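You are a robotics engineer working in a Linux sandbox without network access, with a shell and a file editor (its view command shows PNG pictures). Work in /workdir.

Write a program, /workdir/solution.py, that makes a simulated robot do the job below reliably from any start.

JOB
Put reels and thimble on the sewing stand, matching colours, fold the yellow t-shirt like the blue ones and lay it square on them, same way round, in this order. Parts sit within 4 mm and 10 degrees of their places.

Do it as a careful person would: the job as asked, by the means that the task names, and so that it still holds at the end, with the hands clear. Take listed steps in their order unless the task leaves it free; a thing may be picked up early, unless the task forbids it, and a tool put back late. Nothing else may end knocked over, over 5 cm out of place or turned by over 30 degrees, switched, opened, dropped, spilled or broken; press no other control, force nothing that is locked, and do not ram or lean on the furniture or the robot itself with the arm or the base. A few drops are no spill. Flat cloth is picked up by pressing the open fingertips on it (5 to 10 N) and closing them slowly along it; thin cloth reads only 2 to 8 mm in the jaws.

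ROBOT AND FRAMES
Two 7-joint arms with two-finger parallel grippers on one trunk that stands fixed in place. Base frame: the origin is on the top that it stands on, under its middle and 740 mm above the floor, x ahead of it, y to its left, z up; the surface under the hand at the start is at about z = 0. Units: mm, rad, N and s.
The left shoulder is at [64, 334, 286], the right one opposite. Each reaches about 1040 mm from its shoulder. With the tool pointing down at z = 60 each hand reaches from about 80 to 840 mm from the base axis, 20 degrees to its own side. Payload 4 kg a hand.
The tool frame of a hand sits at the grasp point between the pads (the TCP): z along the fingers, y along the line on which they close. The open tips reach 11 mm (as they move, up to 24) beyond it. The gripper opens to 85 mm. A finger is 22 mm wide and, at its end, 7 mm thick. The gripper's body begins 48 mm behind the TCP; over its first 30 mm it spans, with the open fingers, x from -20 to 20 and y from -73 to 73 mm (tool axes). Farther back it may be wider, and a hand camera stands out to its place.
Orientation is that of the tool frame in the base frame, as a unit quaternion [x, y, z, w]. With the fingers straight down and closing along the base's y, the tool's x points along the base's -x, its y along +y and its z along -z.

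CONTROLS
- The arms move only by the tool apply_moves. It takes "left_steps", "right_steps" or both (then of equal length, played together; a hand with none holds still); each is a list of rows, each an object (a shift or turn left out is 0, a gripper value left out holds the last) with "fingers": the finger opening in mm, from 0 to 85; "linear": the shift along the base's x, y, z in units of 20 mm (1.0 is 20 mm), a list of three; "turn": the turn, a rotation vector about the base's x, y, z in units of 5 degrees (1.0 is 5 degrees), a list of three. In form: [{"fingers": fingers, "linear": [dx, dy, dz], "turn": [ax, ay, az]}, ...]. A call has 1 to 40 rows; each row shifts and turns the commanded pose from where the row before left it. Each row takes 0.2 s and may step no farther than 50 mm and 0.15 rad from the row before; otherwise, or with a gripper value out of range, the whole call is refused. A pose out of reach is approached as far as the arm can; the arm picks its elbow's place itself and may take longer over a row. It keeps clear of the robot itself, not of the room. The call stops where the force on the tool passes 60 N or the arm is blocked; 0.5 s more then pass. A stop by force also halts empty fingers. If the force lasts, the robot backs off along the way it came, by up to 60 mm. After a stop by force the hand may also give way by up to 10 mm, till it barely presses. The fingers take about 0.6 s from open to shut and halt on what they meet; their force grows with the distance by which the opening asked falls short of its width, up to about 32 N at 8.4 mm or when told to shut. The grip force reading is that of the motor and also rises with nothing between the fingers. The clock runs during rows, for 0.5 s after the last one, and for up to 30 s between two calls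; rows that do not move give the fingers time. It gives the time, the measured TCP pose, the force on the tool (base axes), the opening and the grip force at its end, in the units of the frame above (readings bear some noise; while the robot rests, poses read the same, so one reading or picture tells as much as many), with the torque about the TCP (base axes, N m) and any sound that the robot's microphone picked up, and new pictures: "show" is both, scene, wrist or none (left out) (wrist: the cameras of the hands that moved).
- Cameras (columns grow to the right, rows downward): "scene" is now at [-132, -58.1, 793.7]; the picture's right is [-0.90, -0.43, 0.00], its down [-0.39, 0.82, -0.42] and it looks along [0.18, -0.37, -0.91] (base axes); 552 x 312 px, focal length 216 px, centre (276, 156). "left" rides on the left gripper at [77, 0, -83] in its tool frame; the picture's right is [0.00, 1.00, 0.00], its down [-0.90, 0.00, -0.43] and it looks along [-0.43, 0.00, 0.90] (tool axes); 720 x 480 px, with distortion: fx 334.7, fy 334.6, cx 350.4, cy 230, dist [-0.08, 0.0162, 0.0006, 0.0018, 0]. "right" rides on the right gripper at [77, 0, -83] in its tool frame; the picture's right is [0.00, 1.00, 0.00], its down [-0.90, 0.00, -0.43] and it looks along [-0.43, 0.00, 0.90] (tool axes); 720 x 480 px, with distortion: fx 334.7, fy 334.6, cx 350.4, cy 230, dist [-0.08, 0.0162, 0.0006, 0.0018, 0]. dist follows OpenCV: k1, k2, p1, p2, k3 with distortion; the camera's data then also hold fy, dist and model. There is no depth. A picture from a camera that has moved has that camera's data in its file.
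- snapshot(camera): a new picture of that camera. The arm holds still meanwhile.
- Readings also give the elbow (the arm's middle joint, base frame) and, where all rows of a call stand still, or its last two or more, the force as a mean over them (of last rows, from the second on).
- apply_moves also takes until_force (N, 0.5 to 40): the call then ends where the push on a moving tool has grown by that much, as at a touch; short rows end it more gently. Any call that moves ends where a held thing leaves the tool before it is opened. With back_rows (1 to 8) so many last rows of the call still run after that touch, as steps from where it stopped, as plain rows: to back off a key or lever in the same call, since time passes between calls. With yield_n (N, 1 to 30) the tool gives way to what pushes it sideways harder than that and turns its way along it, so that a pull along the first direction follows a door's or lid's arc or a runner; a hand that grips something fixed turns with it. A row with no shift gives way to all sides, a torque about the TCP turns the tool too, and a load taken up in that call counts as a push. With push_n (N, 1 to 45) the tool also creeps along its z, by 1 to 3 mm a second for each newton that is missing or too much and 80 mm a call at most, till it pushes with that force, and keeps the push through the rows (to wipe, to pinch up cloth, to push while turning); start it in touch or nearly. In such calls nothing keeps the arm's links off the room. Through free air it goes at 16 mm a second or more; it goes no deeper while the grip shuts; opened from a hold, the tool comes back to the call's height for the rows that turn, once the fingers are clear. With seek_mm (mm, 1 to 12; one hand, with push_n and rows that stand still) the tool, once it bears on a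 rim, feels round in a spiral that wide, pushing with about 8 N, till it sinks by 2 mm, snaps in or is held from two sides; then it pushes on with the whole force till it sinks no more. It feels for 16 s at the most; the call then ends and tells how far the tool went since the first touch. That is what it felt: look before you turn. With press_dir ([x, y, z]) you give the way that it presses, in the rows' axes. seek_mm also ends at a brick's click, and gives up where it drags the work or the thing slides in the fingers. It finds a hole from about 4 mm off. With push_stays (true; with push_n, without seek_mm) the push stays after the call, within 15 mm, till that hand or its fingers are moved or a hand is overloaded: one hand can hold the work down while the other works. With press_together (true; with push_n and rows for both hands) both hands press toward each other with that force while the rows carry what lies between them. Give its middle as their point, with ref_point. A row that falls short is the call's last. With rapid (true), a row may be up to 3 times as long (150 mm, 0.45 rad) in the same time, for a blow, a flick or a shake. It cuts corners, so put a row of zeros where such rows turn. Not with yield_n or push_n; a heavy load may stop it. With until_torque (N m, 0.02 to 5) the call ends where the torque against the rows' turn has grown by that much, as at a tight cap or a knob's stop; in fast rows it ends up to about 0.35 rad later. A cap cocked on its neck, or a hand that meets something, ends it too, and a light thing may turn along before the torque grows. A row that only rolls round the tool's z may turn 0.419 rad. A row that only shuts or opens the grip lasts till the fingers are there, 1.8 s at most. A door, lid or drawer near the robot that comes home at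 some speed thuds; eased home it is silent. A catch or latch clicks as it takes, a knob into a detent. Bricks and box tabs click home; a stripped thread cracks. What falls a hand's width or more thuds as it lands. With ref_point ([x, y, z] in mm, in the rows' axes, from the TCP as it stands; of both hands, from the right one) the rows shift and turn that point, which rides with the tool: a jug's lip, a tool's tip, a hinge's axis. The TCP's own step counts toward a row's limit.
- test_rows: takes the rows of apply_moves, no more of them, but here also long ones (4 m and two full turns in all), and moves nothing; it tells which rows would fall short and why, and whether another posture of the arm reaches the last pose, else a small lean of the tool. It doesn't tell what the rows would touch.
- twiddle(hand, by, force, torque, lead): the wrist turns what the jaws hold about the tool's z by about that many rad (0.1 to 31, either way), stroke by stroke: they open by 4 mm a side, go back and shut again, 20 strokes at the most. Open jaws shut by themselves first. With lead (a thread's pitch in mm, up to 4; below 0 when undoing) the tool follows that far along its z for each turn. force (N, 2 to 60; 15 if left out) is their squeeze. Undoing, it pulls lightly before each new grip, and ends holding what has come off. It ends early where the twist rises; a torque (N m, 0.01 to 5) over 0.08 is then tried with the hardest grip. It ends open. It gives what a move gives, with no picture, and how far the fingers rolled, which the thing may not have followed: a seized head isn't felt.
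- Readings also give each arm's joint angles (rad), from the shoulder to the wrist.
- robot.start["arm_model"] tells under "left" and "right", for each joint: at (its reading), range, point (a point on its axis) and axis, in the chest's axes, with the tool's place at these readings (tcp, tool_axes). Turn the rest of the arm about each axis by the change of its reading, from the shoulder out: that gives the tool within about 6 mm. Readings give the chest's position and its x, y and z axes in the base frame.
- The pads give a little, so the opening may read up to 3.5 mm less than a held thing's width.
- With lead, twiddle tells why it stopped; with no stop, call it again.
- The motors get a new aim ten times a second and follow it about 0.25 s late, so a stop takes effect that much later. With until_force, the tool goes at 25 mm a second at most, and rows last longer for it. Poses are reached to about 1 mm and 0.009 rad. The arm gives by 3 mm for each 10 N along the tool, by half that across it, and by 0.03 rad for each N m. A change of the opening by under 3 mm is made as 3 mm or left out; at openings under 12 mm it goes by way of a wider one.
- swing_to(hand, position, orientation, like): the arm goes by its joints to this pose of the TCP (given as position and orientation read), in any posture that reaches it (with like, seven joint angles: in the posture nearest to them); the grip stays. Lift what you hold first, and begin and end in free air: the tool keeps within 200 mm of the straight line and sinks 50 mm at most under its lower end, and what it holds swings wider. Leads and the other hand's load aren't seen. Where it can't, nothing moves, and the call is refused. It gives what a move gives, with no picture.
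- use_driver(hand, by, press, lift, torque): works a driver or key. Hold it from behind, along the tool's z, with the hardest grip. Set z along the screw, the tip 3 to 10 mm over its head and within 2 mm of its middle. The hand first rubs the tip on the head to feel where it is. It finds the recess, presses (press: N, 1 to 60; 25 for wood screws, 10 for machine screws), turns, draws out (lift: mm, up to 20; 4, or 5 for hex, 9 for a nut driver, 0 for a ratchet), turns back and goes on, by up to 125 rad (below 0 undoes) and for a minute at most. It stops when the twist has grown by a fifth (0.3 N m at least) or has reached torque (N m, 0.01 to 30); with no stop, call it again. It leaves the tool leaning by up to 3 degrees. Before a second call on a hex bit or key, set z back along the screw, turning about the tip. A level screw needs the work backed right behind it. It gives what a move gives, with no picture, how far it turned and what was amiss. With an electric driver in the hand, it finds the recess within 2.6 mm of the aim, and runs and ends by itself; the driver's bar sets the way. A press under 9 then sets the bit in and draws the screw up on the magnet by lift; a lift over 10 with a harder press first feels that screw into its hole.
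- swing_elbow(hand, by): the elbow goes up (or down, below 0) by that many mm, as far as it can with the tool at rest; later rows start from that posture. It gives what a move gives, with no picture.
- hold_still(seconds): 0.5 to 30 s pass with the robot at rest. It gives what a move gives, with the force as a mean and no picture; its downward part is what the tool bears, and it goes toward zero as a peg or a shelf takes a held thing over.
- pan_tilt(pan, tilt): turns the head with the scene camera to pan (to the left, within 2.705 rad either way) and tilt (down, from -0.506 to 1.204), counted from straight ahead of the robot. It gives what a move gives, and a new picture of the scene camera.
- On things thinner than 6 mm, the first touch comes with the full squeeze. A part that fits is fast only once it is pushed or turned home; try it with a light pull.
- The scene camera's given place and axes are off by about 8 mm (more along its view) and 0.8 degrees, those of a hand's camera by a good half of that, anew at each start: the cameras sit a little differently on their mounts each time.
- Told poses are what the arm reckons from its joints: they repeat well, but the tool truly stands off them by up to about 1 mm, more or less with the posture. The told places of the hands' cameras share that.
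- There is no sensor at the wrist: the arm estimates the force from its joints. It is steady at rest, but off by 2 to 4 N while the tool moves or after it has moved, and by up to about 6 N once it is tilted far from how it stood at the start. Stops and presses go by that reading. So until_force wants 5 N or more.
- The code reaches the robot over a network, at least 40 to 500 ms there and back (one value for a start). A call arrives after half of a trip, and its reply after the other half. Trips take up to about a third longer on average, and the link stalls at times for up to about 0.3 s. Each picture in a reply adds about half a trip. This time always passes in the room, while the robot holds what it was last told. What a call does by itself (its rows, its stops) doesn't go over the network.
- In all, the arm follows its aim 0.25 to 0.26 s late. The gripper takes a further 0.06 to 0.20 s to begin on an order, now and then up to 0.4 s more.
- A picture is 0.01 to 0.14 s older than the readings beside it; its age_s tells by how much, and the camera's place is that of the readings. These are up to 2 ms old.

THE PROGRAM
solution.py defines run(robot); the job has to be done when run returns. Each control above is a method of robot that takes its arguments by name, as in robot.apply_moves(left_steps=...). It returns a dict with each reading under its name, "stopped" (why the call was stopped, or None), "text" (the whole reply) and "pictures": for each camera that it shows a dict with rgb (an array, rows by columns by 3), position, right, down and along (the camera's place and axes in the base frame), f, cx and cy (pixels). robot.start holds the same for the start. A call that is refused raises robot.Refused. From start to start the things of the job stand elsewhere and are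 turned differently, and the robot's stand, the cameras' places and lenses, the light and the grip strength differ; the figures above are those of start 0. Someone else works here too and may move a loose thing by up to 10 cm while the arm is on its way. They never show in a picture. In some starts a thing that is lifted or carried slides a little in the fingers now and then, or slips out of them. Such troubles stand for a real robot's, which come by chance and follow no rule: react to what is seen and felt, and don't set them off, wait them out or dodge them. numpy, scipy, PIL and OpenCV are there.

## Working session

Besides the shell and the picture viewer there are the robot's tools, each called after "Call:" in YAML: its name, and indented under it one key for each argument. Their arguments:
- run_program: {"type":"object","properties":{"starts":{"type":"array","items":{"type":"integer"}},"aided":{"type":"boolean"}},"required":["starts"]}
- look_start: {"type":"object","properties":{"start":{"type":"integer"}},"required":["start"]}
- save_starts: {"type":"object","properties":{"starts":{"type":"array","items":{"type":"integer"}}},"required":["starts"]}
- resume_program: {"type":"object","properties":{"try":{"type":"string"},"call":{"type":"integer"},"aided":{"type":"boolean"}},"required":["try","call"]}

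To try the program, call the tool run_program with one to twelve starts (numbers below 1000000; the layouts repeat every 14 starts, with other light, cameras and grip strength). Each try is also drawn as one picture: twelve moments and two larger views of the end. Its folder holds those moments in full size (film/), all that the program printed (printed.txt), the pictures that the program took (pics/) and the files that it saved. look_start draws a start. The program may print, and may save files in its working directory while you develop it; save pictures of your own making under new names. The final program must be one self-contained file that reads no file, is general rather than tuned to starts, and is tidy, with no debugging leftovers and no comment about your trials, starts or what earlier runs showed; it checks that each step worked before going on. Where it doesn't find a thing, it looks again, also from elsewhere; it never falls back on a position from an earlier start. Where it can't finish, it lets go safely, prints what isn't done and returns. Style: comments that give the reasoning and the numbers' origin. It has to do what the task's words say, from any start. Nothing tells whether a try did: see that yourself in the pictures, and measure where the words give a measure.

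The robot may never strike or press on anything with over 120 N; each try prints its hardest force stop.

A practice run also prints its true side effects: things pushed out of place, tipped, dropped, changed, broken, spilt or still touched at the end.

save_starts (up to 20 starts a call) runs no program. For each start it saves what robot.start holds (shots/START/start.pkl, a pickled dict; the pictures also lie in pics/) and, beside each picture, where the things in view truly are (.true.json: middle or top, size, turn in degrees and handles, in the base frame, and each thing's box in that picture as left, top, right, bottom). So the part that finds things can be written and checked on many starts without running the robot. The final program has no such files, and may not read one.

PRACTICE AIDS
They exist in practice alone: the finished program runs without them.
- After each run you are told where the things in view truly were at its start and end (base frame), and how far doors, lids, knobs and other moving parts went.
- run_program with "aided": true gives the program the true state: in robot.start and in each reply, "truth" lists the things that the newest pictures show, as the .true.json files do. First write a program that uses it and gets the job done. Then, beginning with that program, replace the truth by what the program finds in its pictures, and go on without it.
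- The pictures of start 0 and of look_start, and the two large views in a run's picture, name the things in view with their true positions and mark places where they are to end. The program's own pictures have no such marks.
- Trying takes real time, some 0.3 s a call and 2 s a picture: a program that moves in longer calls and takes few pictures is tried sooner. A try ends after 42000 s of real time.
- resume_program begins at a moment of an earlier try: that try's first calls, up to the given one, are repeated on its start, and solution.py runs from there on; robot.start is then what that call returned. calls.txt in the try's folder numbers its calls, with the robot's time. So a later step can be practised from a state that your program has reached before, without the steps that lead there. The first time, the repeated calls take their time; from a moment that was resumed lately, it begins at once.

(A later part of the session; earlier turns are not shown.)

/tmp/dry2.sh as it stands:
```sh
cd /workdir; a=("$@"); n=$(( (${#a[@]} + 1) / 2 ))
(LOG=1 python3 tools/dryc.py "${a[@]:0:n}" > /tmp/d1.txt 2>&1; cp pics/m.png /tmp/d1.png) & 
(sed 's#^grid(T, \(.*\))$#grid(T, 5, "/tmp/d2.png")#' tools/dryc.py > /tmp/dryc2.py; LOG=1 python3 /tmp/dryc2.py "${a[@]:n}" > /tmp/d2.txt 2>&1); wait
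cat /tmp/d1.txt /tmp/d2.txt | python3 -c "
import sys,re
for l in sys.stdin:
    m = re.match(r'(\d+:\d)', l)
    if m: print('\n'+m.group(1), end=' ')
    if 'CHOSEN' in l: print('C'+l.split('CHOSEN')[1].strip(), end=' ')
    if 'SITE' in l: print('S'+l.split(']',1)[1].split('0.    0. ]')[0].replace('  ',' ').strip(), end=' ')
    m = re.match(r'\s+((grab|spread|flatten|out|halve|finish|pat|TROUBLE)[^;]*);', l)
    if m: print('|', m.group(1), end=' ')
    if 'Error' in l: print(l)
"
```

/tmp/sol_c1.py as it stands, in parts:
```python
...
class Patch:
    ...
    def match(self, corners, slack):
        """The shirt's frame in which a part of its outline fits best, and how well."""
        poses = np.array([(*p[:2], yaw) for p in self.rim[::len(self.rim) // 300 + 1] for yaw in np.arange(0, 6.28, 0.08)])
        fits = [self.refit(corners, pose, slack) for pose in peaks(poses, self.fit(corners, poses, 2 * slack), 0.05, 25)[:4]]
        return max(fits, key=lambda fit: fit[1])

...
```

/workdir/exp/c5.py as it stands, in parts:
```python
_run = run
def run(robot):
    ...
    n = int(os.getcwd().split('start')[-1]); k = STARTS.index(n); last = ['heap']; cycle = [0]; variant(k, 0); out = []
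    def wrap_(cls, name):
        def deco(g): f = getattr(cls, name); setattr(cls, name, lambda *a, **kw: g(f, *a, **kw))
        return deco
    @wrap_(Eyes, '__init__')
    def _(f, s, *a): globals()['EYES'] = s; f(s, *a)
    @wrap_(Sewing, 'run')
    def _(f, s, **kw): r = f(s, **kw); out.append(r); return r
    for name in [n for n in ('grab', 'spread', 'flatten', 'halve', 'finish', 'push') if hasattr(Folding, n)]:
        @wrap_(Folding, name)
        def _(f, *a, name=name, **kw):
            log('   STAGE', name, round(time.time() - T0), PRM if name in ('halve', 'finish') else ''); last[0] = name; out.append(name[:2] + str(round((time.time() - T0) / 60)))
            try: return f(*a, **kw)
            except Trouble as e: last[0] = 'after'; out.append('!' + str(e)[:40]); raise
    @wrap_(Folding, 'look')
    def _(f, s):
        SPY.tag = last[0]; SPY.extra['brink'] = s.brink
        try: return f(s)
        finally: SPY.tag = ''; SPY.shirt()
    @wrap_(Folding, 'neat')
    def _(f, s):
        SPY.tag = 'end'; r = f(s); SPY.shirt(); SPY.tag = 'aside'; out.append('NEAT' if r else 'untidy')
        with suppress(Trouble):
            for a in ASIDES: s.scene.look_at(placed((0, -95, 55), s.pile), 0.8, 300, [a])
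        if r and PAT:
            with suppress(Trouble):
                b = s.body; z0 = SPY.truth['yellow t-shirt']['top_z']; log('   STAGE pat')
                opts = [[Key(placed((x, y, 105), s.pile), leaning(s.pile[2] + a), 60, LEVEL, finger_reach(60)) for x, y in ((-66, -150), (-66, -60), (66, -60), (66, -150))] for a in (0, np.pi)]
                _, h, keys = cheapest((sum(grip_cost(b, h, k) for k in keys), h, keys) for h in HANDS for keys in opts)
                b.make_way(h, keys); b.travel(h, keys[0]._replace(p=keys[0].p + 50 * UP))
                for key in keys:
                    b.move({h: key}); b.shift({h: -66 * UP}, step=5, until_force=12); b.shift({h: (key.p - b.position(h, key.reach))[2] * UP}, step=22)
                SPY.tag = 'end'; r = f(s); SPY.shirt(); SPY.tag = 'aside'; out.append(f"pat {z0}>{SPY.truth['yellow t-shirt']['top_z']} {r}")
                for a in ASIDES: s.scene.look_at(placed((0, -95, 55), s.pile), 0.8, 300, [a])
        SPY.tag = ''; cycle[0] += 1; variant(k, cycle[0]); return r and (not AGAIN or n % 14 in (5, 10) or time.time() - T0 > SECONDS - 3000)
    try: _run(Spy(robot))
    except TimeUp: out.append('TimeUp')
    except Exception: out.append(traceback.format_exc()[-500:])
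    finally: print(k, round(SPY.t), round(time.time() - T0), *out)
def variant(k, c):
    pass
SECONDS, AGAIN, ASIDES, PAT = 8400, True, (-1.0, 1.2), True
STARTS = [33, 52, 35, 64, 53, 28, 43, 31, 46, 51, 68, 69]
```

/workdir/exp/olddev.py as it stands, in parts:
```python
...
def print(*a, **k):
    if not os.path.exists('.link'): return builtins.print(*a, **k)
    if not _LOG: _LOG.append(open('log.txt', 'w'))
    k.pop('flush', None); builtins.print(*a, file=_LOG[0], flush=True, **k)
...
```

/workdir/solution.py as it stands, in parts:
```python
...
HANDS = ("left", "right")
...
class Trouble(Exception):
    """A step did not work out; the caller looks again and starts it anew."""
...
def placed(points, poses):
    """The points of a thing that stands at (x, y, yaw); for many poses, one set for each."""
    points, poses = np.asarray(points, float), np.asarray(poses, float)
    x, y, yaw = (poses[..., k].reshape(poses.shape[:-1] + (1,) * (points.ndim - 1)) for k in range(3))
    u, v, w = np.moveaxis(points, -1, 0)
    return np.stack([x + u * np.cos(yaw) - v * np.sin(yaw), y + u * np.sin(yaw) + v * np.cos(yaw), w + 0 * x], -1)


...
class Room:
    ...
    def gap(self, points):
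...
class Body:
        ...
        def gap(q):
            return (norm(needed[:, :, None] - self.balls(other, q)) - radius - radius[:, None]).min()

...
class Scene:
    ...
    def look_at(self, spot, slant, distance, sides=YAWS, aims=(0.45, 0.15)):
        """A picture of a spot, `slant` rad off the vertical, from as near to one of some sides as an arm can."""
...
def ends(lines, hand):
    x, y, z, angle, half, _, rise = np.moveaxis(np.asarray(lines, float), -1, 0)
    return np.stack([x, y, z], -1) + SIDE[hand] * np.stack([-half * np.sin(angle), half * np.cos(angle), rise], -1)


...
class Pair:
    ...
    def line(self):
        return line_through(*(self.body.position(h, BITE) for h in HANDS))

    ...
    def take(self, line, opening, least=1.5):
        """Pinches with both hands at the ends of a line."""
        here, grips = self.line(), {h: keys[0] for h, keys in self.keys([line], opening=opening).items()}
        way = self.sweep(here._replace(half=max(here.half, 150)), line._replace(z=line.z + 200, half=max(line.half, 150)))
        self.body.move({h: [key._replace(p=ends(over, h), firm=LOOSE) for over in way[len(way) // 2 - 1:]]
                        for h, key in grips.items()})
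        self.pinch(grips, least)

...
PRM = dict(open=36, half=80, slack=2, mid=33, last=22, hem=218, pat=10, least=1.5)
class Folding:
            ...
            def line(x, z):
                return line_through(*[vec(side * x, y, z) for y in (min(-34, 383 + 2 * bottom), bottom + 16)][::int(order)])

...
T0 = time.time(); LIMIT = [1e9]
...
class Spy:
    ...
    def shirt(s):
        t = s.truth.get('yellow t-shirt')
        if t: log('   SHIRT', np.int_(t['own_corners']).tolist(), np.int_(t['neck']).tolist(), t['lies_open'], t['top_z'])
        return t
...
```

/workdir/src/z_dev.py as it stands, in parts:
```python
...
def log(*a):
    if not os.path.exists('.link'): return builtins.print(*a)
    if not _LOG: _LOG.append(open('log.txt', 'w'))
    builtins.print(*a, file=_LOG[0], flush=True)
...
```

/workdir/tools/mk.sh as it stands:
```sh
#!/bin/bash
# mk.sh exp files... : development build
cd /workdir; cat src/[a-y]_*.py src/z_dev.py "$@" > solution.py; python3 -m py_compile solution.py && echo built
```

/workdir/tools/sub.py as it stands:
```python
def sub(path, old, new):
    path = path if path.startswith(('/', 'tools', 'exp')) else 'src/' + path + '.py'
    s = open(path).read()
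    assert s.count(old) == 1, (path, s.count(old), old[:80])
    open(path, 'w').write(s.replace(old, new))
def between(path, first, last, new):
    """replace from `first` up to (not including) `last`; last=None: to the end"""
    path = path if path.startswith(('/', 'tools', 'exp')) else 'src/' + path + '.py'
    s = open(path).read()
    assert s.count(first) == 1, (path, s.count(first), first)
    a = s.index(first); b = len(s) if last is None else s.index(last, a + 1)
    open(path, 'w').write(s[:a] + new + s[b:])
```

View /workdir/pics/m.png

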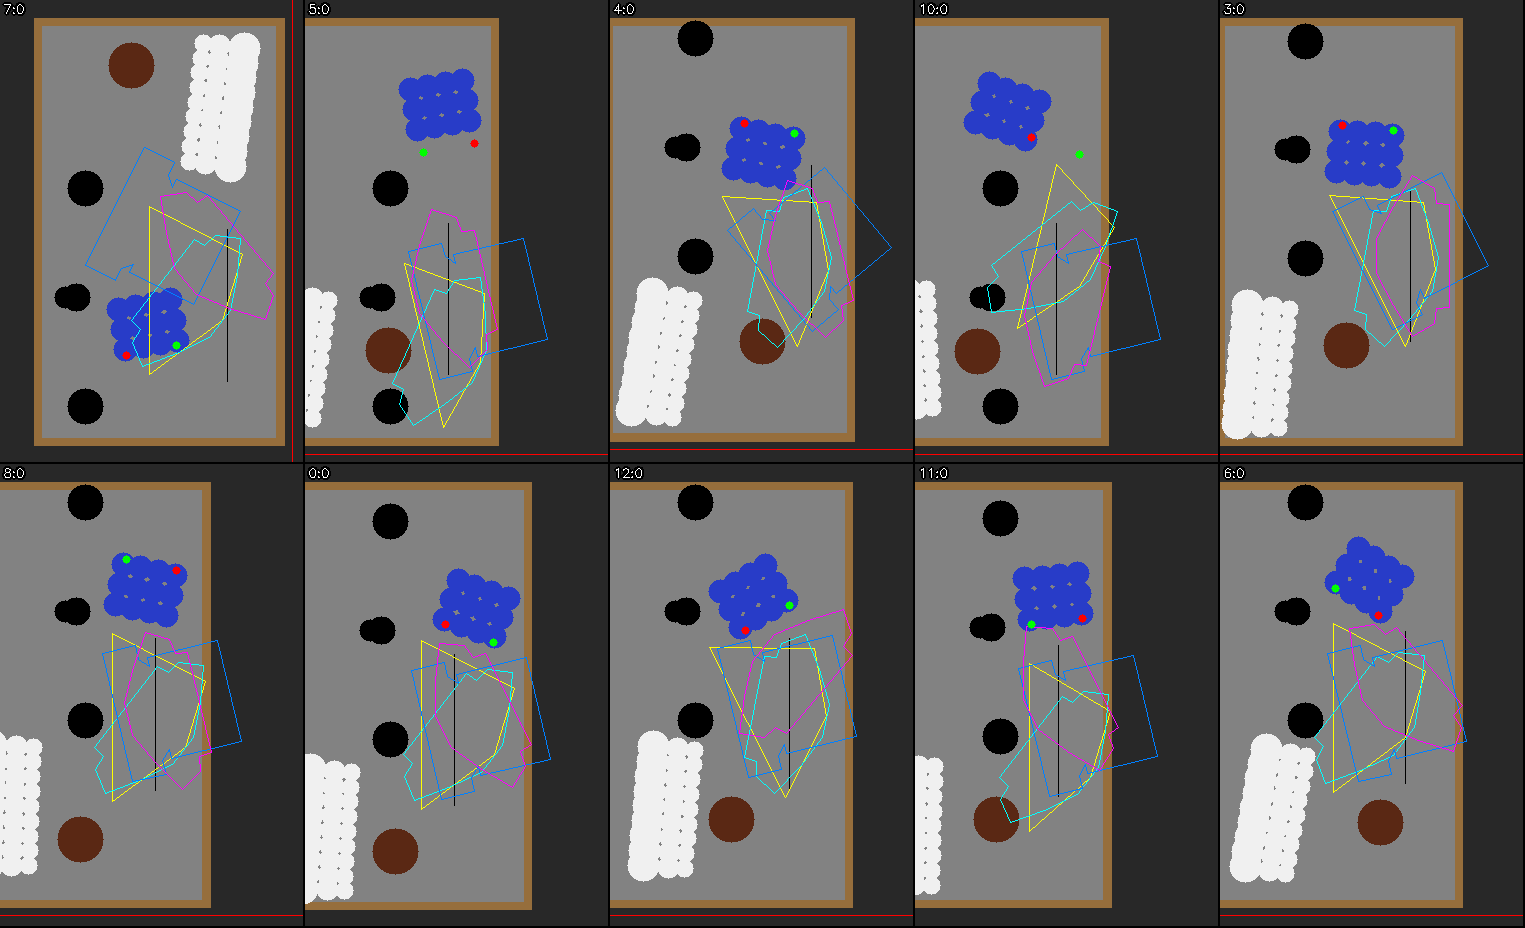

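```bash
cd /workdir && cat runs/025_start*/log.txt | grep "^#[0-9]* pinch 12 " | awk '{two=($0 ~ / l:/ && $0 ~ / r:/); printf "%s%s ", two?"T":"o", $5}' | fold -w 230; echo; python3 - <<'E'
import re,glob,collections
D=collections.defaultdict(lambda:[0,0,0])
for f in glob.glob('/workdir/runs/025_start*/log.txt'):
    st='sew'
    for l in open(f):
        if 'STAGE' in l: st=l.split()[1]
        m=re.match(r'#\d+ (\S+) (\d*) t\d+ \+([\d.]+) r(\d+)',l)
        if m and st!='sew':
            k=(st,m[1]+('12' if m[1]=='pinch' and m[2]=='12' else '')); D[k][0]+=1; D[k][1]+=float(m[3]); D[k][2]+=int(m[4])
tot=sum(v[2] for v in D.values())
for k,v in sorted(D.items(),key=lambda kv:-kv[1][2])[:22]: print(k,v[0],round(v[1]/v[0],1),round(v[2]/v[0]),f'{100*v[2]/tot:.0f}%')
E
```

```text
o+8.3 o+3.9 o+3.9 o+4.0 T+3.9 T+3.9 T+8.7 o+3.8 o+3.9 T+8.9 T+4.2 T+8.3 o+4.7 o+8.3 T+8.2 T+8.8 o+4.2 o+3.4 T+4.4 o+7.9 o+4.2 T+7.9 o+7.8 o+3.5 T+8.5 T+8.0 T+4.4 o+3.5 o+3.4 o+3.5 o+4.3 o+7.9 o+3.2 o+3.4 o+4.3 T+8.7 T+8.5 o+3.6 o+
4.4 o+3.3 o+3.6 T+7.9 o+3.5 T+8.6 o+4.3 o+3.6 o+3.8 T+8.1 T+8.6 o+3.7 o+8.5 o+8.0 o+3.8 o+8.1 o+3.6 o+8.1 o+3.7 o+3.5 o+3.7 T+4.4 T+8.6 T+4.3 o+3.6 o+3.6 T+8.7 o+4.6 o+3.8 o+3.4 o+3.3 o+3.8 o+3.4 o+3.4 o+3.4 o+3.3 T+7.9 T+4.3 o+3.
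4 o+3.6 o+3.4 o+3.4 o+7.8 o+3.3 o+3.4 o+4.2 o+3.3 o+3.3 o+7.8 o+3.4 o+3.5 o+3.1 T+3.7 T+7.8 o+7.8 o+3.3 T+8.4 T+9.1 o+3.4 o+3.4 T+3.7 T+8.3 T+7.8 o+3.6 o+3.5 o+3.5 o+4.2 T+8.6 T+8.6 T+8.3 o+3.3 o+3.5 o+3.4 o+7.8 T+3.5 T+7.9 T+8.2 
o+3.5 o+3.6 o+3.4 o+3.8 o+3.4 o+3.6 T+8.5 T+4.4 o+8.7 o+3.6 o+3.5 o+8.0 o+3.4 o+3.2 T+8.7 T+3.3 T+8.7 T+8.0 o+3.4 o+4.4 o+4.4 o+3.6 T+7.9 o+8.7 o+3.4 T+8.0 o+8.1 o+8.0 o+3.6 o+3.5 o+3.6 o+3.5 T+8.4 o+3.7 o+3.7 T+4.4 o+4.4 o+3.7 o+
3.7 o+8.1 o+3.6 o+4.3 o+3.7 o+3.5 T+8.9 T+8.2 T+4.7 o+3.7 o+3.8 T+8.8 T+4.3 T+5.5 o+3.7 o+3.6 o+7.8 o+3.3 T+8.7 T+8.4 T+3.5 o+7.7 o+3.4 o+3.4 o+4.1 o+3.4 o+3.5 o+3.3 T+7.9 T+8.3 T+7.8 o+4.1 o+3.4 T+3.5 T+8.6 T+9.1 o+4.4 o+3.3 T+3.
6 o+4.2 o+8.1 o+3.6 o+8.0 T+8.3 T+3.7 o+3.5 o+3.5 o+8.6 o+3.8 o+3.5 o+8.1 o+3.4 o+8.1 T+8.5 o+3.7 o+3.6 T+8.2 T+3.8 o+4.7 o+5.5 o+8.5 o+4.4 T+3.7 T+9.3 T+4.5 o+3.5 o+3.4 o+3.5 o+3.5 o+3.5 o+3.4 o+4.3 T+8.1 T+8.1 o+3.3 o+7.9 o+3.5 
o+3.5 T+3.4 T+3.6 o+3.5 o+4.4 o+3.3 o+3.5 T+8.6 T+8.0 o+3.3 o+3.6 o+3.7 o+3.6 T+8.8 T+7.9 T+8.0 o+3.7 o+3.7 o+3.7 o+8.1 T+8.0 T+4.4 T+4.3 T+7.9 T+8.8 o+5.2 o+4.4 o+3.5 o+3.6 o+3.4 o+3.5 o+8.0 o+4.3 T+4.3 T+8.0 o+8.0 o+3.5 o+8.0 o+
3.3 o+7.8 o+3.5 o+8.5 o+3.4 o+4.3 o+3.5 T+8.4 o+3.6 o+4.2 T+8.0 T+4.7 
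('spread', 'trail') 253 3.8 43 12%
('spread', 'lay') 185 4.8 53 11%
('spread', 'pinch12') 121 4.5 56 7%
('grab', 'trail') 89 3.8 59 6%
('halve', 'pinch12') 56 6.3 89 5%
('finish', 'lay') 108 4.1 46 5%
('halve', 'lay') 82 3.9 59 5%
('spread', 'stretch') 93 4.6 51 5%
('grab', 'grab') 111 2.2 33 4%
('flatten', 'pinch12') 46 5.7 70 4%
('spread', 'spread') 92 2.8 34 3%
('grab', 'pinch12') 36 4.8 83 3%
('flatten', 'lay') 57 4.3 48 3%
('spread', 'pinch') 121 2.2 21 3%
('finish', 'pinch12') 21 6.9 108 2%
('spread', 'let_go') 186 1.5 12 2%
('grab', 'pinch') 37 3.0 45 2%
('flatten', 'flatten') 35 4.0 47 2%
('pat', '_') 94 2.3 17 2%
('halve', 'take') 61 13.0 23 2%
('halve', 'let_go') 80 1.7 13 1%
('spread', 'raise_elbow:swing_elbow') 49 1.8 20 1%
```

```bash
cd /workdir && cat > /tmp/e.py <<'E'
exec(open('tools/sub.py').read())
sub('h_pair', '''        """Pinches with both hands at the ends of a line."""
''', '''        """Pinches with both hands at the ends of a line."""
        if min(self.body.room.gap(ends(line, h)) for h in HANDS) < 10:
            raise Trouble("the shirt lies on something")
''')
s = open('exp/c5.py').read()
a = s.index("    @wrap_(Folding, 'neat')"); b = s.index("    try: _run(Spy")
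s = s[:a] + '''    @wrap_(Folding, 'neat')
    def _(f, s, leeway):
        SPY.tag = 'end'; r = f(s, leeway); t = SPY.shirt(); SPY.tag = 'aside'; out.append(('NEAT' if r else 'untidy') + (str(round(t['top_z'])) if t else ''))
        if leeway < 0.1 or not r:
            with suppress(Trouble):
                for a in ASIDES: s.scene.look_at(placed((0, -95, 55), s.pile), 0.8, 300, [a])
            cycle[0] += 1; variant(k, cycle[0])
            r = r and (not AGAIN or n % 14 in (5, 10) or time.time() - T0 > SECONDS - 2400)
        SPY.tag = ''; return r
''' + s[b:s.index('def variant')].replace("'finish', 'push')", "'finish', 'push', 'pat')")
s = s.replace("'finish', 'push')", "'finish', 'push', 'pat')")
s += '''def variant(k, c):
    PRM['aim'] = ((215, -30), (200, -20))[(k + c) % 2]; PRM['open'] = (36, 46)[(k // 2 + c) % 2]
SECONDS, AGAIN, ASIDES = 8400, True, (-1.0, 1.2)
STARTS = [47, 66, 49, 67, 60, 78, 45, 57, 65, 58, 188, 42]
'''
open('exp/c6.py', 'w').write(s)
E
python3 /tmp/e.py; tools/mk.sh exp/c6.py; bash /tmp/dry2.sh 1:0 2:1; python3 -m pyflakes solution.py 2>/dev/null | head
```

```text
built

1:0 | out 3 | grab 25 S4.1 [ 256.5 -291.5  68.   0.5 260.   0.   0. ] | spread 51 C0.4 -0.19 S4.2 [ 196.5 -276.5  25.   0.  193.   0.   0. ] | flatten 75 C3.2 [-1.6  1.6] [ 496.5 -306.5    0. ] | halve 94 C2.5 [ 1.6 -1.6] [ 407.  -220.5    1.6] [337.4 130.9   1.5] | finish 140 | pat 172 | out 178 
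2:1 | out 3 | grab 25 S1.9 [ 218.5 -321.5  25.   0.2 260.   0.   0. ] | spread 50 C0.2 0.89 S2.0 [ 173.5 -306.5  25.   0.2 193.   0.   0. ] | flatten 79 C4.1 [-1.6 -1.6] [ 428.5 -171.5    0.7] | halve 102 C2.8 [ 1.6 -1.6] [ 415.4 -294.9    2.3] [308.3  -4.8   1.8] | finish 146  ARMS -9 6/4 | pat 177 | out 180 
```

Call:
run_program:
  starts: [47,66,49,67,60,78,45,57,65,58,188,42]
  aided: true

```text
start 47: the program ran to its end; ended at 1647 s after 637 calls; force stops 0; side effects: mended tee on the floor; picture: runs/026_start47/film.png
truly, at the start (base frame, mm): sewing stand middle [53.0, -158.0, 31.0], turned -50.0 degrees; green thread reel middle [209.0, -147.0, 19.0], turned -60.0 degrees; blue thread reel middle [330.0, -48.0, 19.0], turned 27.0 degrees; red thread reel middle [212.0, -241.0, 19.0], turned -175.0 degrees; white thread reel middle [293.0, -303.0, 19.0], turned 9.0 degrees; yellow t-shirt middle [219.0, 161.0, 33.0], its own corners (two of the hem, then the upper outer ends) [[214.0, 95.0, 2.0], [233.0, 122.0, 1.0], [202.0, 234.0, 1.0], [245.0, 82.0, 1.0]], the middle of its top edge [183.0, 117.0, 30.0], 21% lying open
truly, at the end (base frame, mm): sewing stand middle [54.0, -159.0, 31.0], turned -51.0 degrees; green thread reel middle [97.0, -162.0, 35.0], turned -60.0 degrees; blue thread reel middle [60.0, -116.0, 35.0], turned -25.0 degrees; red thread reel middle [12.0, -156.0, 35.0], turned 178.0 degrees; white thread reel middle [51.0, -202.0, 35.0], turned -93.0 degrees; brass thimble middle [54.0, -159.0, 56.0], turned 88.0 degrees; folded blue t-shirt middle [205.0, 571.0, 31.0], turned 100.0 degrees; folded blue t-shirt middle [204.0, 571.0, 10.0], turned 98.0 degrees; leaflet middle [-222.0, -188.0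, 133.0], turned 84.0 degrees
The yellow t-shirt does not lie folded on the pile.
0 1647 5208 [] pu6 gr6 sp12 fl22 ha30 fi34 NEAT96 pa46 untidy83 gr51 sp58 sp70 !the right hand did not get where it shou pu86 []

start 66: the program ran to its end; ended at 1165 s after 394 calls; force stops 0; side effects: tee pile was pushed out of place; mended tee is still touched; picture: runs/026_start66/film.png
truly, at the start (base frame, mm): sewing stand middle [0.0, -161.0, 31.0], turned -16.0 degrees; green thread reel middle [281.0, -194.0, 19.0], turned -172.0 degrees; blue thread reel middle [221.0, -69.0, 19.0], turned -158.0 degrees; red thread reel middle [326.0, -99.0, 19.0], turned 149.0 degrees; white thread reel middle [200.0, -220.0, 19.0], turned 93.0 degrees; brass thimble middle [241.0, -116.0, 12.0], turned -89.0 degrees; yellow t-shirt middle [201.0, 144.0, 33.0], its own corners (two of the hem, then the upper outer ends) [[221.0, 81.0, 2.0], [228.0, 114.0, 1.0], [157.0, 205.0, 1.0], [254.0, 81.0, 1.0]], the middle of its top edge [184.0, 90.0, 30.0], 21% lying open
truly, at the end (base frame, mm): sewing stand middle [0.0, -161.0, 31.0], turned -16.0 degrees; green thread reel middle [37.0, -140.0, 35.0], turned 157.0 degrees; blue thread reel middle [-20.0, -123.0, 35.0], turned -180.0 degrees; red thread reel middle [-37.0, -182.0, 35.0], turned 126.0 degrees; white thread reel middle [20.0, -199.0, 35.0], turned 23.0 degrees; brass thimble middle [0.0, -161.0, 56.0], turned -112.0 degrees; yellow t-shirt middle [550.0, -7.0, 263.0], its own corners (two of the hem, then the upper outer ends) [[512.0, -74.0, 75.0], [502.0, -211.0, 255.0], [581.0, -82.0, 158.0], [550.0, 215.0, 233.0]], the middle of its top edge [595.0, 144.0, 282.0], 24% lying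 open
1 1165 8401 [] pu3 !the right hand did not get where it shou pu4 gr5 sp13 fl23 sp24 fl38 sp39 sp48 sp57 fl63 ha69 fi74 untidy94 gr86 !a shirt is not to be seen gr93 sp98 fl104 ha109 fi114 untidy86 gr126 sp133 TimeUp

start 49: the program ran to its end; ended at 1086 s after 353 calls; force stops 0; side effects: mended tee is still touched; picture: runs/026_start49/film.png
truly, at the start (base frame, mm): sewing stand middle [204.0, 707.0, 31.0], turned 178.0 degrees; green thread reel middle [201.0, 473.0, 19.0], turned -126.0 degrees; blue thread reel middle [68.0, 632.0, 19.0], turned -85.0 degrees; red thread reel middle [151.0, 578.0, 19.0], turned -63.0 degrees; white thread reel middle [90.0, 708.0, 19.0], turned -43.0 degrees; brass thimble middle [-30.0, 475.0, 12.0], turned 154.0 degrees; yellow t-shirt middle [145.0, 168.0, 33.0], its own corners (two of the hem, then the upper outer ends) [[158.0, 233.0, 2.0], [136.0, 208.0, 1.0], [154.0, 93.0, 1.0], [129.0, 249.0, 1.0]], the middle of its top edge [185.0, 207.0, 30.0], 21% lying open; folded blue t-shirt middle [242.0, -75.0, 31.0], turned -76.0 degrees; folded blue t-shirt middle [244.0, -77.0, 10.0], turned -79.0 degrees
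truly, at the end (base frame, mm): sewing stand middle [205.0, 708.0, 31.0], turned 178.0 degrees; green thread reel middle [175.0, 679.0, 35.0], turned -104.0 degrees; blue thread reel middle [234.0, 677.0, 35.0], turned -85.0 degrees; red thread reel middle [237.0, 738.0, 35.0], turned -63.0 degrees; white thread reel middle [175.0, 740.0, 35.0], turned -22.0 degrees; brass thimble middle [205.0, 708.0, 56.0], turned 58.0 degrees; yellow t-shirt middle [453.0, 0.0, 244.0], its own corners (two of the hem, then the upper outer ends) [[441.0, -113.0, 6.0], [431.0, 175.0, 68.0], [482.0, 211.0, 353.0], [464.0, -252.0, 297.0]], the middle of its top edge [496.0, -20.0, 314.0], 18% lying open
2 1086 8434 [] gr3 sp17 sp27 fl36 sp38 fl46 ha52 fi59 untidy89 gr70 !the fingers shut on nothing gr73 sp79 fl86 ha94 fi99 untidy87 gr108 !the fingers shut on nothing gr119 sp126 fl136 TimeUp

start 67: the program ran to its end; ended at 1032 s after 356 calls; force stops 0; side effects: mended tee is still touched; picture: runs/026_start67/film.png
truly, at the start (base frame, mm): sewing stand middle [48.0, -580.0, 31.0], turned 123.0 degrees; green thread reel middle [203.0, -631.0, 19.0], turned 12.0 degrees; blue thread reel middle [342.0, -648.0, 19.0], turned -122.0 degrees; red thread reel middle [292.0, -544.0, 19.0], turned 81.0 degrees; white thread reel middle [325.0, -398.0, 19.0], turned 80.0 degrees; brass thimble middle [268.0, -712.0, 12.0], turned -122.0 degrees; yellow t-shirt middle [142.0, -153.0, 33.0], its own corners (two of the hem, then the upper outer ends) [[130.0, -218.0, 2.0], [151.0, -193.0, 1.0], [133.0, -79.0, 1.0], [158.0, -234.0, 1.0]], the middle of its top edge [102.0, -192.0, 31.0], 20% lying open; leaflet middle [-221.0, -606.0, 133.0], turned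 89.0 degrees; folded blue t-shirt middle [200.0, 92.0, 31.0], turned 95.0 degrees
truly, at the end (base frame, mm): sewing stand middle [48.0, -581.0, 31.0], turned 124.0 degrees; green thread reel middle [5.0, -572.0, 35.0], turned -33.0 degrees; blue thread reel middle [39.0, -623.0, 35.0], turned -166.0 degrees; red thread reel middle [90.0, -590.0, 35.0], turned 36.0 degrees; white thread reel middle [57.0, -539.0, 35.0], turned 14.0 degrees; brass thimble middle [47.0, -581.0, 56.0], turned -144.0 degrees; yellow t-shirt middle [240.0, -271.0, 277.0], its own corners (two of the hem, then the upper outer ends) [[212.0, -68.0, 213.0], [219.0, -241.0, 97.0], [204.0, -478.0, 246.0], [264.0, -162.0, 186.0]], the middle of its top edge [292.0, -397.0, 290.0], 21% lying open; folded blue t-shirt middle [200.0, 92.0, 31.0], turned 95.0 degrees; folded blue t-shirt middle [198.0, 98.0, 10.0], turned 92.0 degrees
3 1032 8426 [] gr3 sp8 fl19 sp22 fl31 sp35 fl43 !stopped in row 12 (right hand): the held fl44 ha52 fl60 sp67 gr75 sp81 fl89 ha97 sp104 sp114 fl121 !the right hand did not get where it shou fl128 !neither sleeve lies free gr129 sp136 TimeUp

start 60: the program ran to its end; ended at 1093 s after 374 calls; force stops 0; side effects: mended tee is still touched; picture: runs/026_start60/film.png
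truly, at the start (base frame, mm): sewing stand middle [263.0, -586.0, 31.0], turned 39.0 degrees; green thread reel middle [429.0, -780.0, 19.0], turned -75.0 degrees; blue thread reel middle [463.0, -573.0, 19.0], turned -153.0 degrees; red thread reel middle [416.0, -445.0, 19.0], turned -2.0 degrees; white thread reel middle [403.0, -691.0, 19.0], turned 153.0 degrees; brass thimble middle [469.0, -623.0, 12.0], turned -167.0 degrees; yellow t-shirt middle [242.0, -334.0, 33.0], its own corners (two of the hem, then the upper outer ends) [[264.0, -397.0, 2.0], [270.0, -364.0, 1.0], [197.0, -274.0, 1.0], [297.0, -396.0, 1.0]], the middle of its top edge [227.0, -388.0, 30.0], 21% lying open; folded blue t-shirt middle [256.0, -22.0, 31.0], turned 75.0 degrees; folded blue t-shirt middle [260.0, -13.0, 10.0], turned 73.0 degrees
truly, at the end (base frame, mm): sewing stand middle [266.0, -584.0, 31.0], turned 37.0 degrees; green thread reel middle [272.0, -542.0, 35.0], turned -70.0 degrees; blue thread reel middle [224.0, -578.0, 35.0], turned -161.0 degrees; red thread reel middle [261.0, -626.0, 35.0], turned -26.0 degrees; white thread reel middle [308.0, -590.0, 35.0], turned 158.0 degrees; brass thimble middle [266.0, -584.0, 56.0], turned -166.0 degrees; yellow t-shirt middle [273.0, -323.0, 7.0], its own corners (two of the hem, then the upper outer ends) [[383.0, -551.0, 12.0], [378.0, -340.0, 6.0], [144.0, -109.0, 6.0], [478.0, -350.0, 1.0]], the middle of its top edge [290.0, -173.0, 3.0], 55% lying open; folded blue t-shirt middle [256.0, -22.0, 31.0], turned 75.0 degrees; folded blue t-shirt middle [260.0, -13.0, 10.0], turned 73.0 degrees
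4 1093 8407 [] gr4 sp11 sp21 fl28 ha37 fi42 untidy100 gr49 sp56 sp65 fl73 sp76 ha83 fi88 NEAT80 pa95 NEAT74 gr98 sp105 fl113 sp122 sp133 fl139 TimeUp

start 78: the program ran to its end; ended at 1470 s after 510 calls; force stops 0; side effects: mended tee on the floor; picture: runs/026_start78/film.png
truly, at the start (base frame, mm): sewing stand middle [43.0, -689.0, 31.0], turned 105.0 degrees; green thread reel middle [279.0, -743.0, 19.0], turned -140.0 degrees; blue thread reel middle [247.0, -568.0, 19.0], turned 169.0 degrees; red thread reel middle [344.0, -604.0, 19.0], turned 172.0 degrees; white thread reel middle [298.0, -667.0, 19.0], turned -40.0 degrees; brass thimble middle [391.0, -542.0, 12.0], turned -123.0 degrees; yellow t-shirt middle [231.0, -303.0, 33.0], its own corners (two of the hem, then the upper outer ends) [[247.0, -367.0, 2.0], [256.0, -335.0, 1.0], [191.0, -240.0, 1.0], [280.0, -370.0, 1.0]], the middle of its top edge [211.0, -356.0, 30.0], 21% lying open; leaflet middle [-184.0, -598.0, 133.0], turned 88.0 degrees; folded blue t-shirt middle [221.0, 66.0, 31.0], turned 76.0 degrees
truly, at the end (base frame, mm): sewing stand middle [44.0, -689.0, 31.0], turned 104.0 degrees; green thread reel middle [7.0, -667.0, 35.0], turned -156.0 degrees; blue thread reel middle [22.0, -727.0, 35.0], turned 114.0 degrees; red thread reel middle [81.0, -712.0, 35.0], turned 128.0 degrees; white thread reel middle [66.0, -652.0, 35.0], turned -85.0 degrees; brass thimble middle [44.0, -690.0, 56.0], turned 169.0 degrees; leaflet middle [-184.0, -598.0, 133.0], turned 88.0 degrees
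The yellow t-shirt does not lie folded on the pile.
5 1470 5494 [] gr3 sp10 fl19 sp22 fl31 fl38 ha46 fi53 NEAT82 pa66 NEAT74 gr71 sp76 !the right hand did not get where it shou pu91 []

start 45: the program ran to its end; ended at 1126 s after 394 calls; force stops 0; side effects: none; picture: runs/026_start45/film.png
truly, at the start (base frame, mm): sewing stand middle [186.0, -593.0, 31.0], turned 161.0 degrees; green thread reel middle [411.0, -551.0, 19.0], turned -38.0 degrees; blue thread reel middle [421.0, -492.0, 19.0], turned -7.0 degrees; red thread reel middle [402.0, -640.0, 19.0], turned 117.0 degrees; white thread reel middle [457.0, -701.0, 19.0], turned -160.0 degrees; brass thimble middle [238.0, -359.0, 12.0], turned 71.0 degrees; yellow t-shirt middle [249.0, -243.0, 33.0], its own corners (two of the hem, then the upper outer ends) [[267.0, -307.0, 2.0], [275.0, -275.0, 1.0], [208.0, -181.0, 1.0], [300.0, -309.0, 1.0]], the middle of its top edge [230.0, -296.0, 30.0], 21% lying open; folded blue t-shirt middle [231.0, -18.0, 31.0], turned 84.0 degrees; folded blue t-shirt middle [234.0, -4.0, 10.0], turned 81.0 degrees
truly, at the end (base frame, mm): sewing stand middle [185.0, -594.0, 31.0], turned 161.0 degrees; green thread reel middle [146.0, -613.0, 35.0], turned -82.0 degrees; blue thread reel middle [204.0, -632.0, 35.0], turned -44.0 degrees; red thread reel middle [224.0, -575.0, 35.0], turned 114.0 degrees; white thread reel middle [166.0, -556.0, 35.0], turned -179.0 degrees; brass thimble middle [184.0, -595.0, 56.0], turned -172.0 degrees; yellow t-shirt middle [243.0, -9.0, 52.0], its own corners (two of the hem, then the upper outer ends) [[129.0, -23.0, 48.0], [148.0, 23.0, 43.0], [245.0, -20.0, 56.0], [233.0, 51.0, 42.0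]], the middle of its top edge [136.0, 3.0, 57.0], 28% lying open; leaflet middle [-73.0, -654.0, 133.0], turned 88.0 degrees
6 1126 8243 [] gr4 sp10 fl20 ha27 fi31 NEAT80 pa39 NEAT75 gr43 sp48 ha55 fl61 sp62 fl70 ha77 fi82 untidy79 gr90 !the fingers shut on nothing gr93 sp98 sp106 fl113 ha119 fi123 NEAT81 pa133 NEAT72 pu137 []

start 57: the program ran to its end; ended at 1034 s after 344 calls; force stops 0; side effects: mended tee is still touched; picture: runs/026_start57/film.png
truly, at the start (base frame, mm): sewing stand middle [282.0, -581.0, 31.0], turned -64.0 degrees; green thread reel middle [447.0, -422.0, 19.0], turned 62.0 degrees; blue thread reel middle [315.0, -786.0, 19.0], turned 93.0 degrees; red thread reel middle [443.0, -778.0, 19.0], turned 87.0 degrees; white thread reel middle [356.0, -716.0, 19.0], turned -21.0 degrees; brass thimble middle [478.0, -621.0, 12.0], turned 67.0 degrees; yellow t-shirt middle [345.0, -308.0, 33.0], its own corners (two of the hem, then the upper outer ends) [[338.0, -374.0, 2.0], [358.0, -347.0, 1.0], [329.0, -235.0, 1.0], [368.0, -388.0, 1.0]], the middle of its top edge [308.0, -351.0, 30.0], 21% lying open; leaflet middle [-80.0, -657.0, 133.0], turned 88.0 degrees; folded blue t-shirt middle [317.0, 47.0, 31.0], turned 82.0 degrees; folded blue t-shirt middle [319.0, 61.0, 10.0], turned 80.0 degrees
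truly, at the end (base frame, mm): sewing stand middle [284.0, -582.0, 31.0], turned -63.0 degrees; green thread reel middle [325.0, -596.0, 35.0], turned 69.0 degrees; blue thread reel middle [297.0, -542.0, 35.0], turned 92.0 degrees; red thread reel middle [243.0, -570.0, 35.0], turned 88.0 degrees; white thread reel middle [270.0, -623.0, 35.0], turned -22.0 degrees; brass thimble middle [284.0, -582.0, 56.0], turned 67.0 degrees; yellow t-shirt middle [413.0, -229.0, 23.0], its own corners (two of the hem, then the upper outer ends) [[412.0, -42.0, 176.0], [320.0, -152.0, 5.0], [434.0, -434.0, 8.0], [390.0, -319.0, 19.0]], the middle of its top edge [481.0, -384.0, 12.0], 34% lying open; folded blue t-shirt middle [317.0, 47.0, 31.0], turned 82.0 degrees; folded blue t-shirt middle [319.0, 61.0, 10.0], turned 80.0 degrees
7 1034 8407 [] gr3 sp10 fl20 sp31 fl38 ha45 fi50 untidy88 gr58 sp65 sp75 fl83 sp84 fl93 !the right hand did not get where it shou fl99 sp100 sp108 ha117 fl122 sp122 gr132 sp138 TimeUp

start 65: the program ran to its end; ended at 1040 s after 371 calls; force stops 0; side effects: none; picture: runs/026_start65/film.png
truly, at the start (base frame, mm): sewing stand middle [121.0, -562.0, 31.0], turned 94.0 degrees; green thread reel middle [297.0, -531.0, 19.0], turned 175.0 degrees; blue thread reel middle [355.0, -482.0, 19.0], turned 116.0 degrees; red thread reel middle [406.0, -682.0, 19.0], turned 169.0 degrees; white thread reel middle [397.0, -800.0, 19.0], turned 21.0 degrees; brass thimble middle [485.0, -548.0, 12.0], turned -42.0 degrees; yellow t-shirt middle [354.0, -326.0, 33.0], its own corners (two of the hem, then the upper outer ends) [[364.0, -392.0, 2.0], [376.0, -361.0, 1.0], [321.0, -260.0, 1.0], [397.0, -398.0, 1.0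]], the middle of its top edge [329.0, -377.0, 31.0], 21% lying open; leaflet middle [-82.0, -668.0, 133.0], turned 90.0 degrees; folded blue t-shirt middle [330.0, -2.0, 31.0], turned 69.0 degrees; folded blue t-shirt middle [336.0, 1.0, 10.0], turned 66.0 degrees
truly, at the end (base frame, mm): sewing stand middle [121.0, -562.0, 31.0], turned 94.0 degrees; green thread reel middle [89.0, -533.0, 35.0], turned 130.0 degrees; blue thread reel middle [93.0, -594.0, 35.0], turned 69.0 degrees; red thread reel middle [155.0, -590.0, 35.0], turned 146.0 degrees; white thread reel middle [150.0, -529.0, 35.0], turned -23.0 degrees; brass thimble middle [121.0, -562.0, 56.0], turned -87.0 degrees; yellow t-shirt middle [352.0, -10.0, 54.0], its own corners (two of the hem, then the upper outer ends) [[279.0, 20.0, 43.0], [270.0, 18.0, 52.0], [305.0, -11.0, 50.0], [366.0, 22.0, 43.0]], the middle of its top edge [251.0, 39.0, 47.0], 29% lying open; leaflet middle [-82.0, -668.0, 133.0], turned 90.0 degrees
8 1040 7296 [] gr3 sp9 sp21 fl29 ha34 fi38 NEAT88 pa44 NEAT82 gr49 sp53 sp62 fl69 ha76 fi80 NEAT81 pa87 NEAT81 gr91 sp95 fl101 ha106 fi111 NEAT87 pa117 NEAT81 pu122 []

start 58: the program ran to its end; ended at 1075 s after 375 calls; force stops 0; side effects: mended tee is still touched; picture: runs/026_start58/film.png
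truly, at the start (base frame, mm): sewing stand middle [153.0, -624.0, 31.0], turned 89.0 degrees; green thread reel middle [256.0, -412.0, 19.0], turned -67.0 degrees; blue thread reel middle [310.0, -438.0, 19.0], turned -79.0 degrees; red thread reel middle [265.0, -666.0, 19.0], turned 176.0 degrees; white thread reel middle [407.0, -468.0, 19.0], turned -24.0 degrees; brass thimble middle [314.0, -604.0, 12.0], turned 59.0 degrees; yellow t-shirt middle [270.0, -225.0, 33.0], its own corners (two of the hem, then the upper outer ends) [[281.0, -291.0, 2.0], [293.0, -260.0, 1.0], [236.0, -159.0, 1.0], [314.0, -296.0, 1.0]], the middle of its top edge [246.0, -276.0, 30.0], 21% lying open; leaflet middle [-61.0, -624.0, 133.0], turned 98.0 degrees; folded blue t-shirt middle [282.0, 69.0, 31.0], turned 105.0 degrees; folded blue t-shirt middle [279.0, 71.0, 10.0], turned 102.0 degrees
truly, at the end (base frame, mm): sewing stand middle [153.0, -623.0, 31.0], turned 89.0 degrees; green thread reel middle [122.0, -592.0, 35.0], turned -112.0 degrees; blue thread reel middle [122.0, -652.0, 35.0], turned -147.0 degrees; red thread reel middle [183.0, -653.0, 35.0], turned -180.0 degrees; white thread reel middle [183.0, -593.0, 35.0], turned -92.0 degrees; brass thimble middle [152.0, -623.0, 56.0], turned 38.0 degrees; yellow t-shirt middle [539.0, -207.0, 254.0], its own corners (two of the hem, then the upper outer ends) [[534.0, -363.0, 50.0], [484.0, -66.0, 35.0], [504.0, 12.0, 331.0], [619.0, -403.0, 391.0]], the middle of its top edge [590.0, -190.0, 334.0], 23% lying open
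9 1075 8426 [] gr3 sp8 ha19 fi26 untidy81 gr35 sp39 sp46 fl54 ha60 fi66 NEAT84 pa74 !stopped in row 3 (left hand): the held t pa75 NEAT75 gr79 sp84 sp91 sp99 fl105 sp106 fl114 sp115 sp128 fl137 TimeUp

start 188: the program ran to its end; ended at 1084 s after 340 calls; force stops 0; side effects: mended tee is still touched; picture: runs/026_start188/film.png
truly, at the start (base frame, mm): sewing stand middle [286.0, -639.0, 31.0], turned -7.0 degrees; green thread reel middle [304.0, -800.0, 19.0], turned 168.0 degrees; blue thread reel middle [405.0, -803.0, 19.0], turned 98.0 degrees; red thread reel middle [408.0, -597.0, 19.0], turned 83.0 degrees; white thread reel middle [456.0, -529.0, 19.0], turned -166.0 degrees; brass thimble middle [423.0, -656.0, 12.0], turned 15.0 degrees; yellow t-shirt middle [310.0, -330.0, 33.0], its own corners (two of the hem, then the upper outer ends) [[323.0, -395.0, 2.0], [333.0, -363.0, 1.0], [273.0, -265.0, 1.0], [356.0, -399.0, 1.0]], the middle of its top edge [287.0, -382.0, 30.0], 21% lying open; leaflet middle [-24.0, -612.0, 133.0], turned 81.0 degrees; folded blue t-shirt middle [247.0, 104.0, 31.0], turned 57.0 degrees; folded blue t-shirt middle [255.0, 106.0, 10.0], turned 55.0 degrees
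truly, at the end (base frame, mm): sewing stand middle [287.0, -639.0, 31.0], turned -7.0 degrees; green thread reel middle [321.0, -612.0, 35.0], turned -171.0 degrees; blue thread reel middle [262.0, -605.0, 35.0], turned 76.0 degrees; red thread reel middle [254.0, -665.0, 35.0], turned 36.0 degrees; white thread reel middle [314.0, -672.0, 35.0], turned 171.0 degrees; brass thimble middle [287.0, -638.0, 56.0], turned -7.0 degrees; yellow t-shirt middle [292.0, -294.0, 7.0], its own corners (two of the hem, then the upper outer ends) [[440.0, -100.0, 2.0], [542.0, -397.0, 2.0], [243.0, -537.0, 3.0], [135.0, -84.0, 12.0]], the middle of its top edge [209.0, -316.0, 51.0], 81% lying open; folded blue t-shirt middle [247.0, 104.0, 31.0], turned 57.0 degrees; folded blue t-shirt middle [255.0, 106.0, 10.0], turned 55.0 degrees; leaflet middle [-24.0, -612.0, 133.0], turned 81.0 degrees
10 1084 8427 [] gr4 sp11 fl22 ha29 sp35 sp44 fl51 sp52 fl60 sp62 sp73 sp82 sp92 gr98 sp102 fl108 sp109 sp118 sp128 fl137 TimeUp

start 42: the program ran to its end; ended at 996 s after 365 calls; force stops 0; side effects: none; picture: runs/026_start42/film.png
truly, at the start (base frame, mm): sewing stand middle [76.0, -673.0, 31.0], turned 161.0 degrees; green thread reel middle [327.0, -704.0, 19.0], turned -4.0 degrees; blue thread reel middle [381.0, -575.0, 19.0], turned -59.0 degrees; red thread reel middle [173.0, -440.0, 19.0], turned -121.0 degrees; white thread reel middle [402.0, -435.0, 19.0], turned -100.0 degrees; brass thimble middle [328.0, -450.0, 12.0], turned 49.0 degrees; yellow t-shirt middle [205.0, -246.0, 33.0], its own corners (two of the hem, then the upper outer ends) [[183.0, -308.0, 2.0], [208.0, -286.0, 1.0], [206.0, -171.0, 1.0], [209.0, -329.0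, 1.0]], the middle of its top edge [159.0, -279.0, 30.0], 21% lying open; leaflet middle [-140.0, -614.0, 133.0], turned 87.0 degrees; folded blue t-shirt middle [307.0, 64.0, 31.0], turned 69.0 degrees; folded blue t-shirt middle [312.0, 68.0, 10.0], turned 66.0 degrees
truly, at the end (base frame, mm): sewing stand middle [76.0, -672.0, 31.0], turned 161.0 degrees; green thread reel middle [36.0, -691.0, 35.0], turned -49.0 degrees; blue thread reel middle [94.0, -711.0, 35.0], turned -114.0 degrees; red thread reel middle [114.0, -654.0, 35.0], turned -111.0 degrees; white thread reel middle [57.0, -635.0, 35.0], turned -156.0 degrees; brass thimble middle [75.0, -673.0, 56.0], turned -20.0 degrees; yellow t-shirt middle [314.0, 63.0, 53.0], its own corners (two of the hem, then the upper outer ends) [[208.0, 74.0, 43.0], [235.0, 112.0, 43.0], [280.0, 56.0, 60.0], [304.0, 120.0, 43.0]], the middle of its top edge [214.0, 109.0, 45.0], 28% lying open; folded blue t-shirt middle [307.0, 64.0, 31.0], turned 69.0 degrees; folded blue t-shirt middle [312.0, 68.0, 10.0], turned 66.0 degrees; leaflet middle [-140.0, -614.0, 133.0], turned 87.0 degrees
11 996 8128 [] gr3 sp9 fl19 sp21 sp31 sp38 sp46 sp54 !stopped in row 1 (left hand): the held t gr55 !the fingers shut on nothing gr66 sp71 sp80 fl88 sp89 sp96 fl101 sp103 sp109 ha116 fi121 NEAT87 pa130 NEAT75 pu135 []
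```

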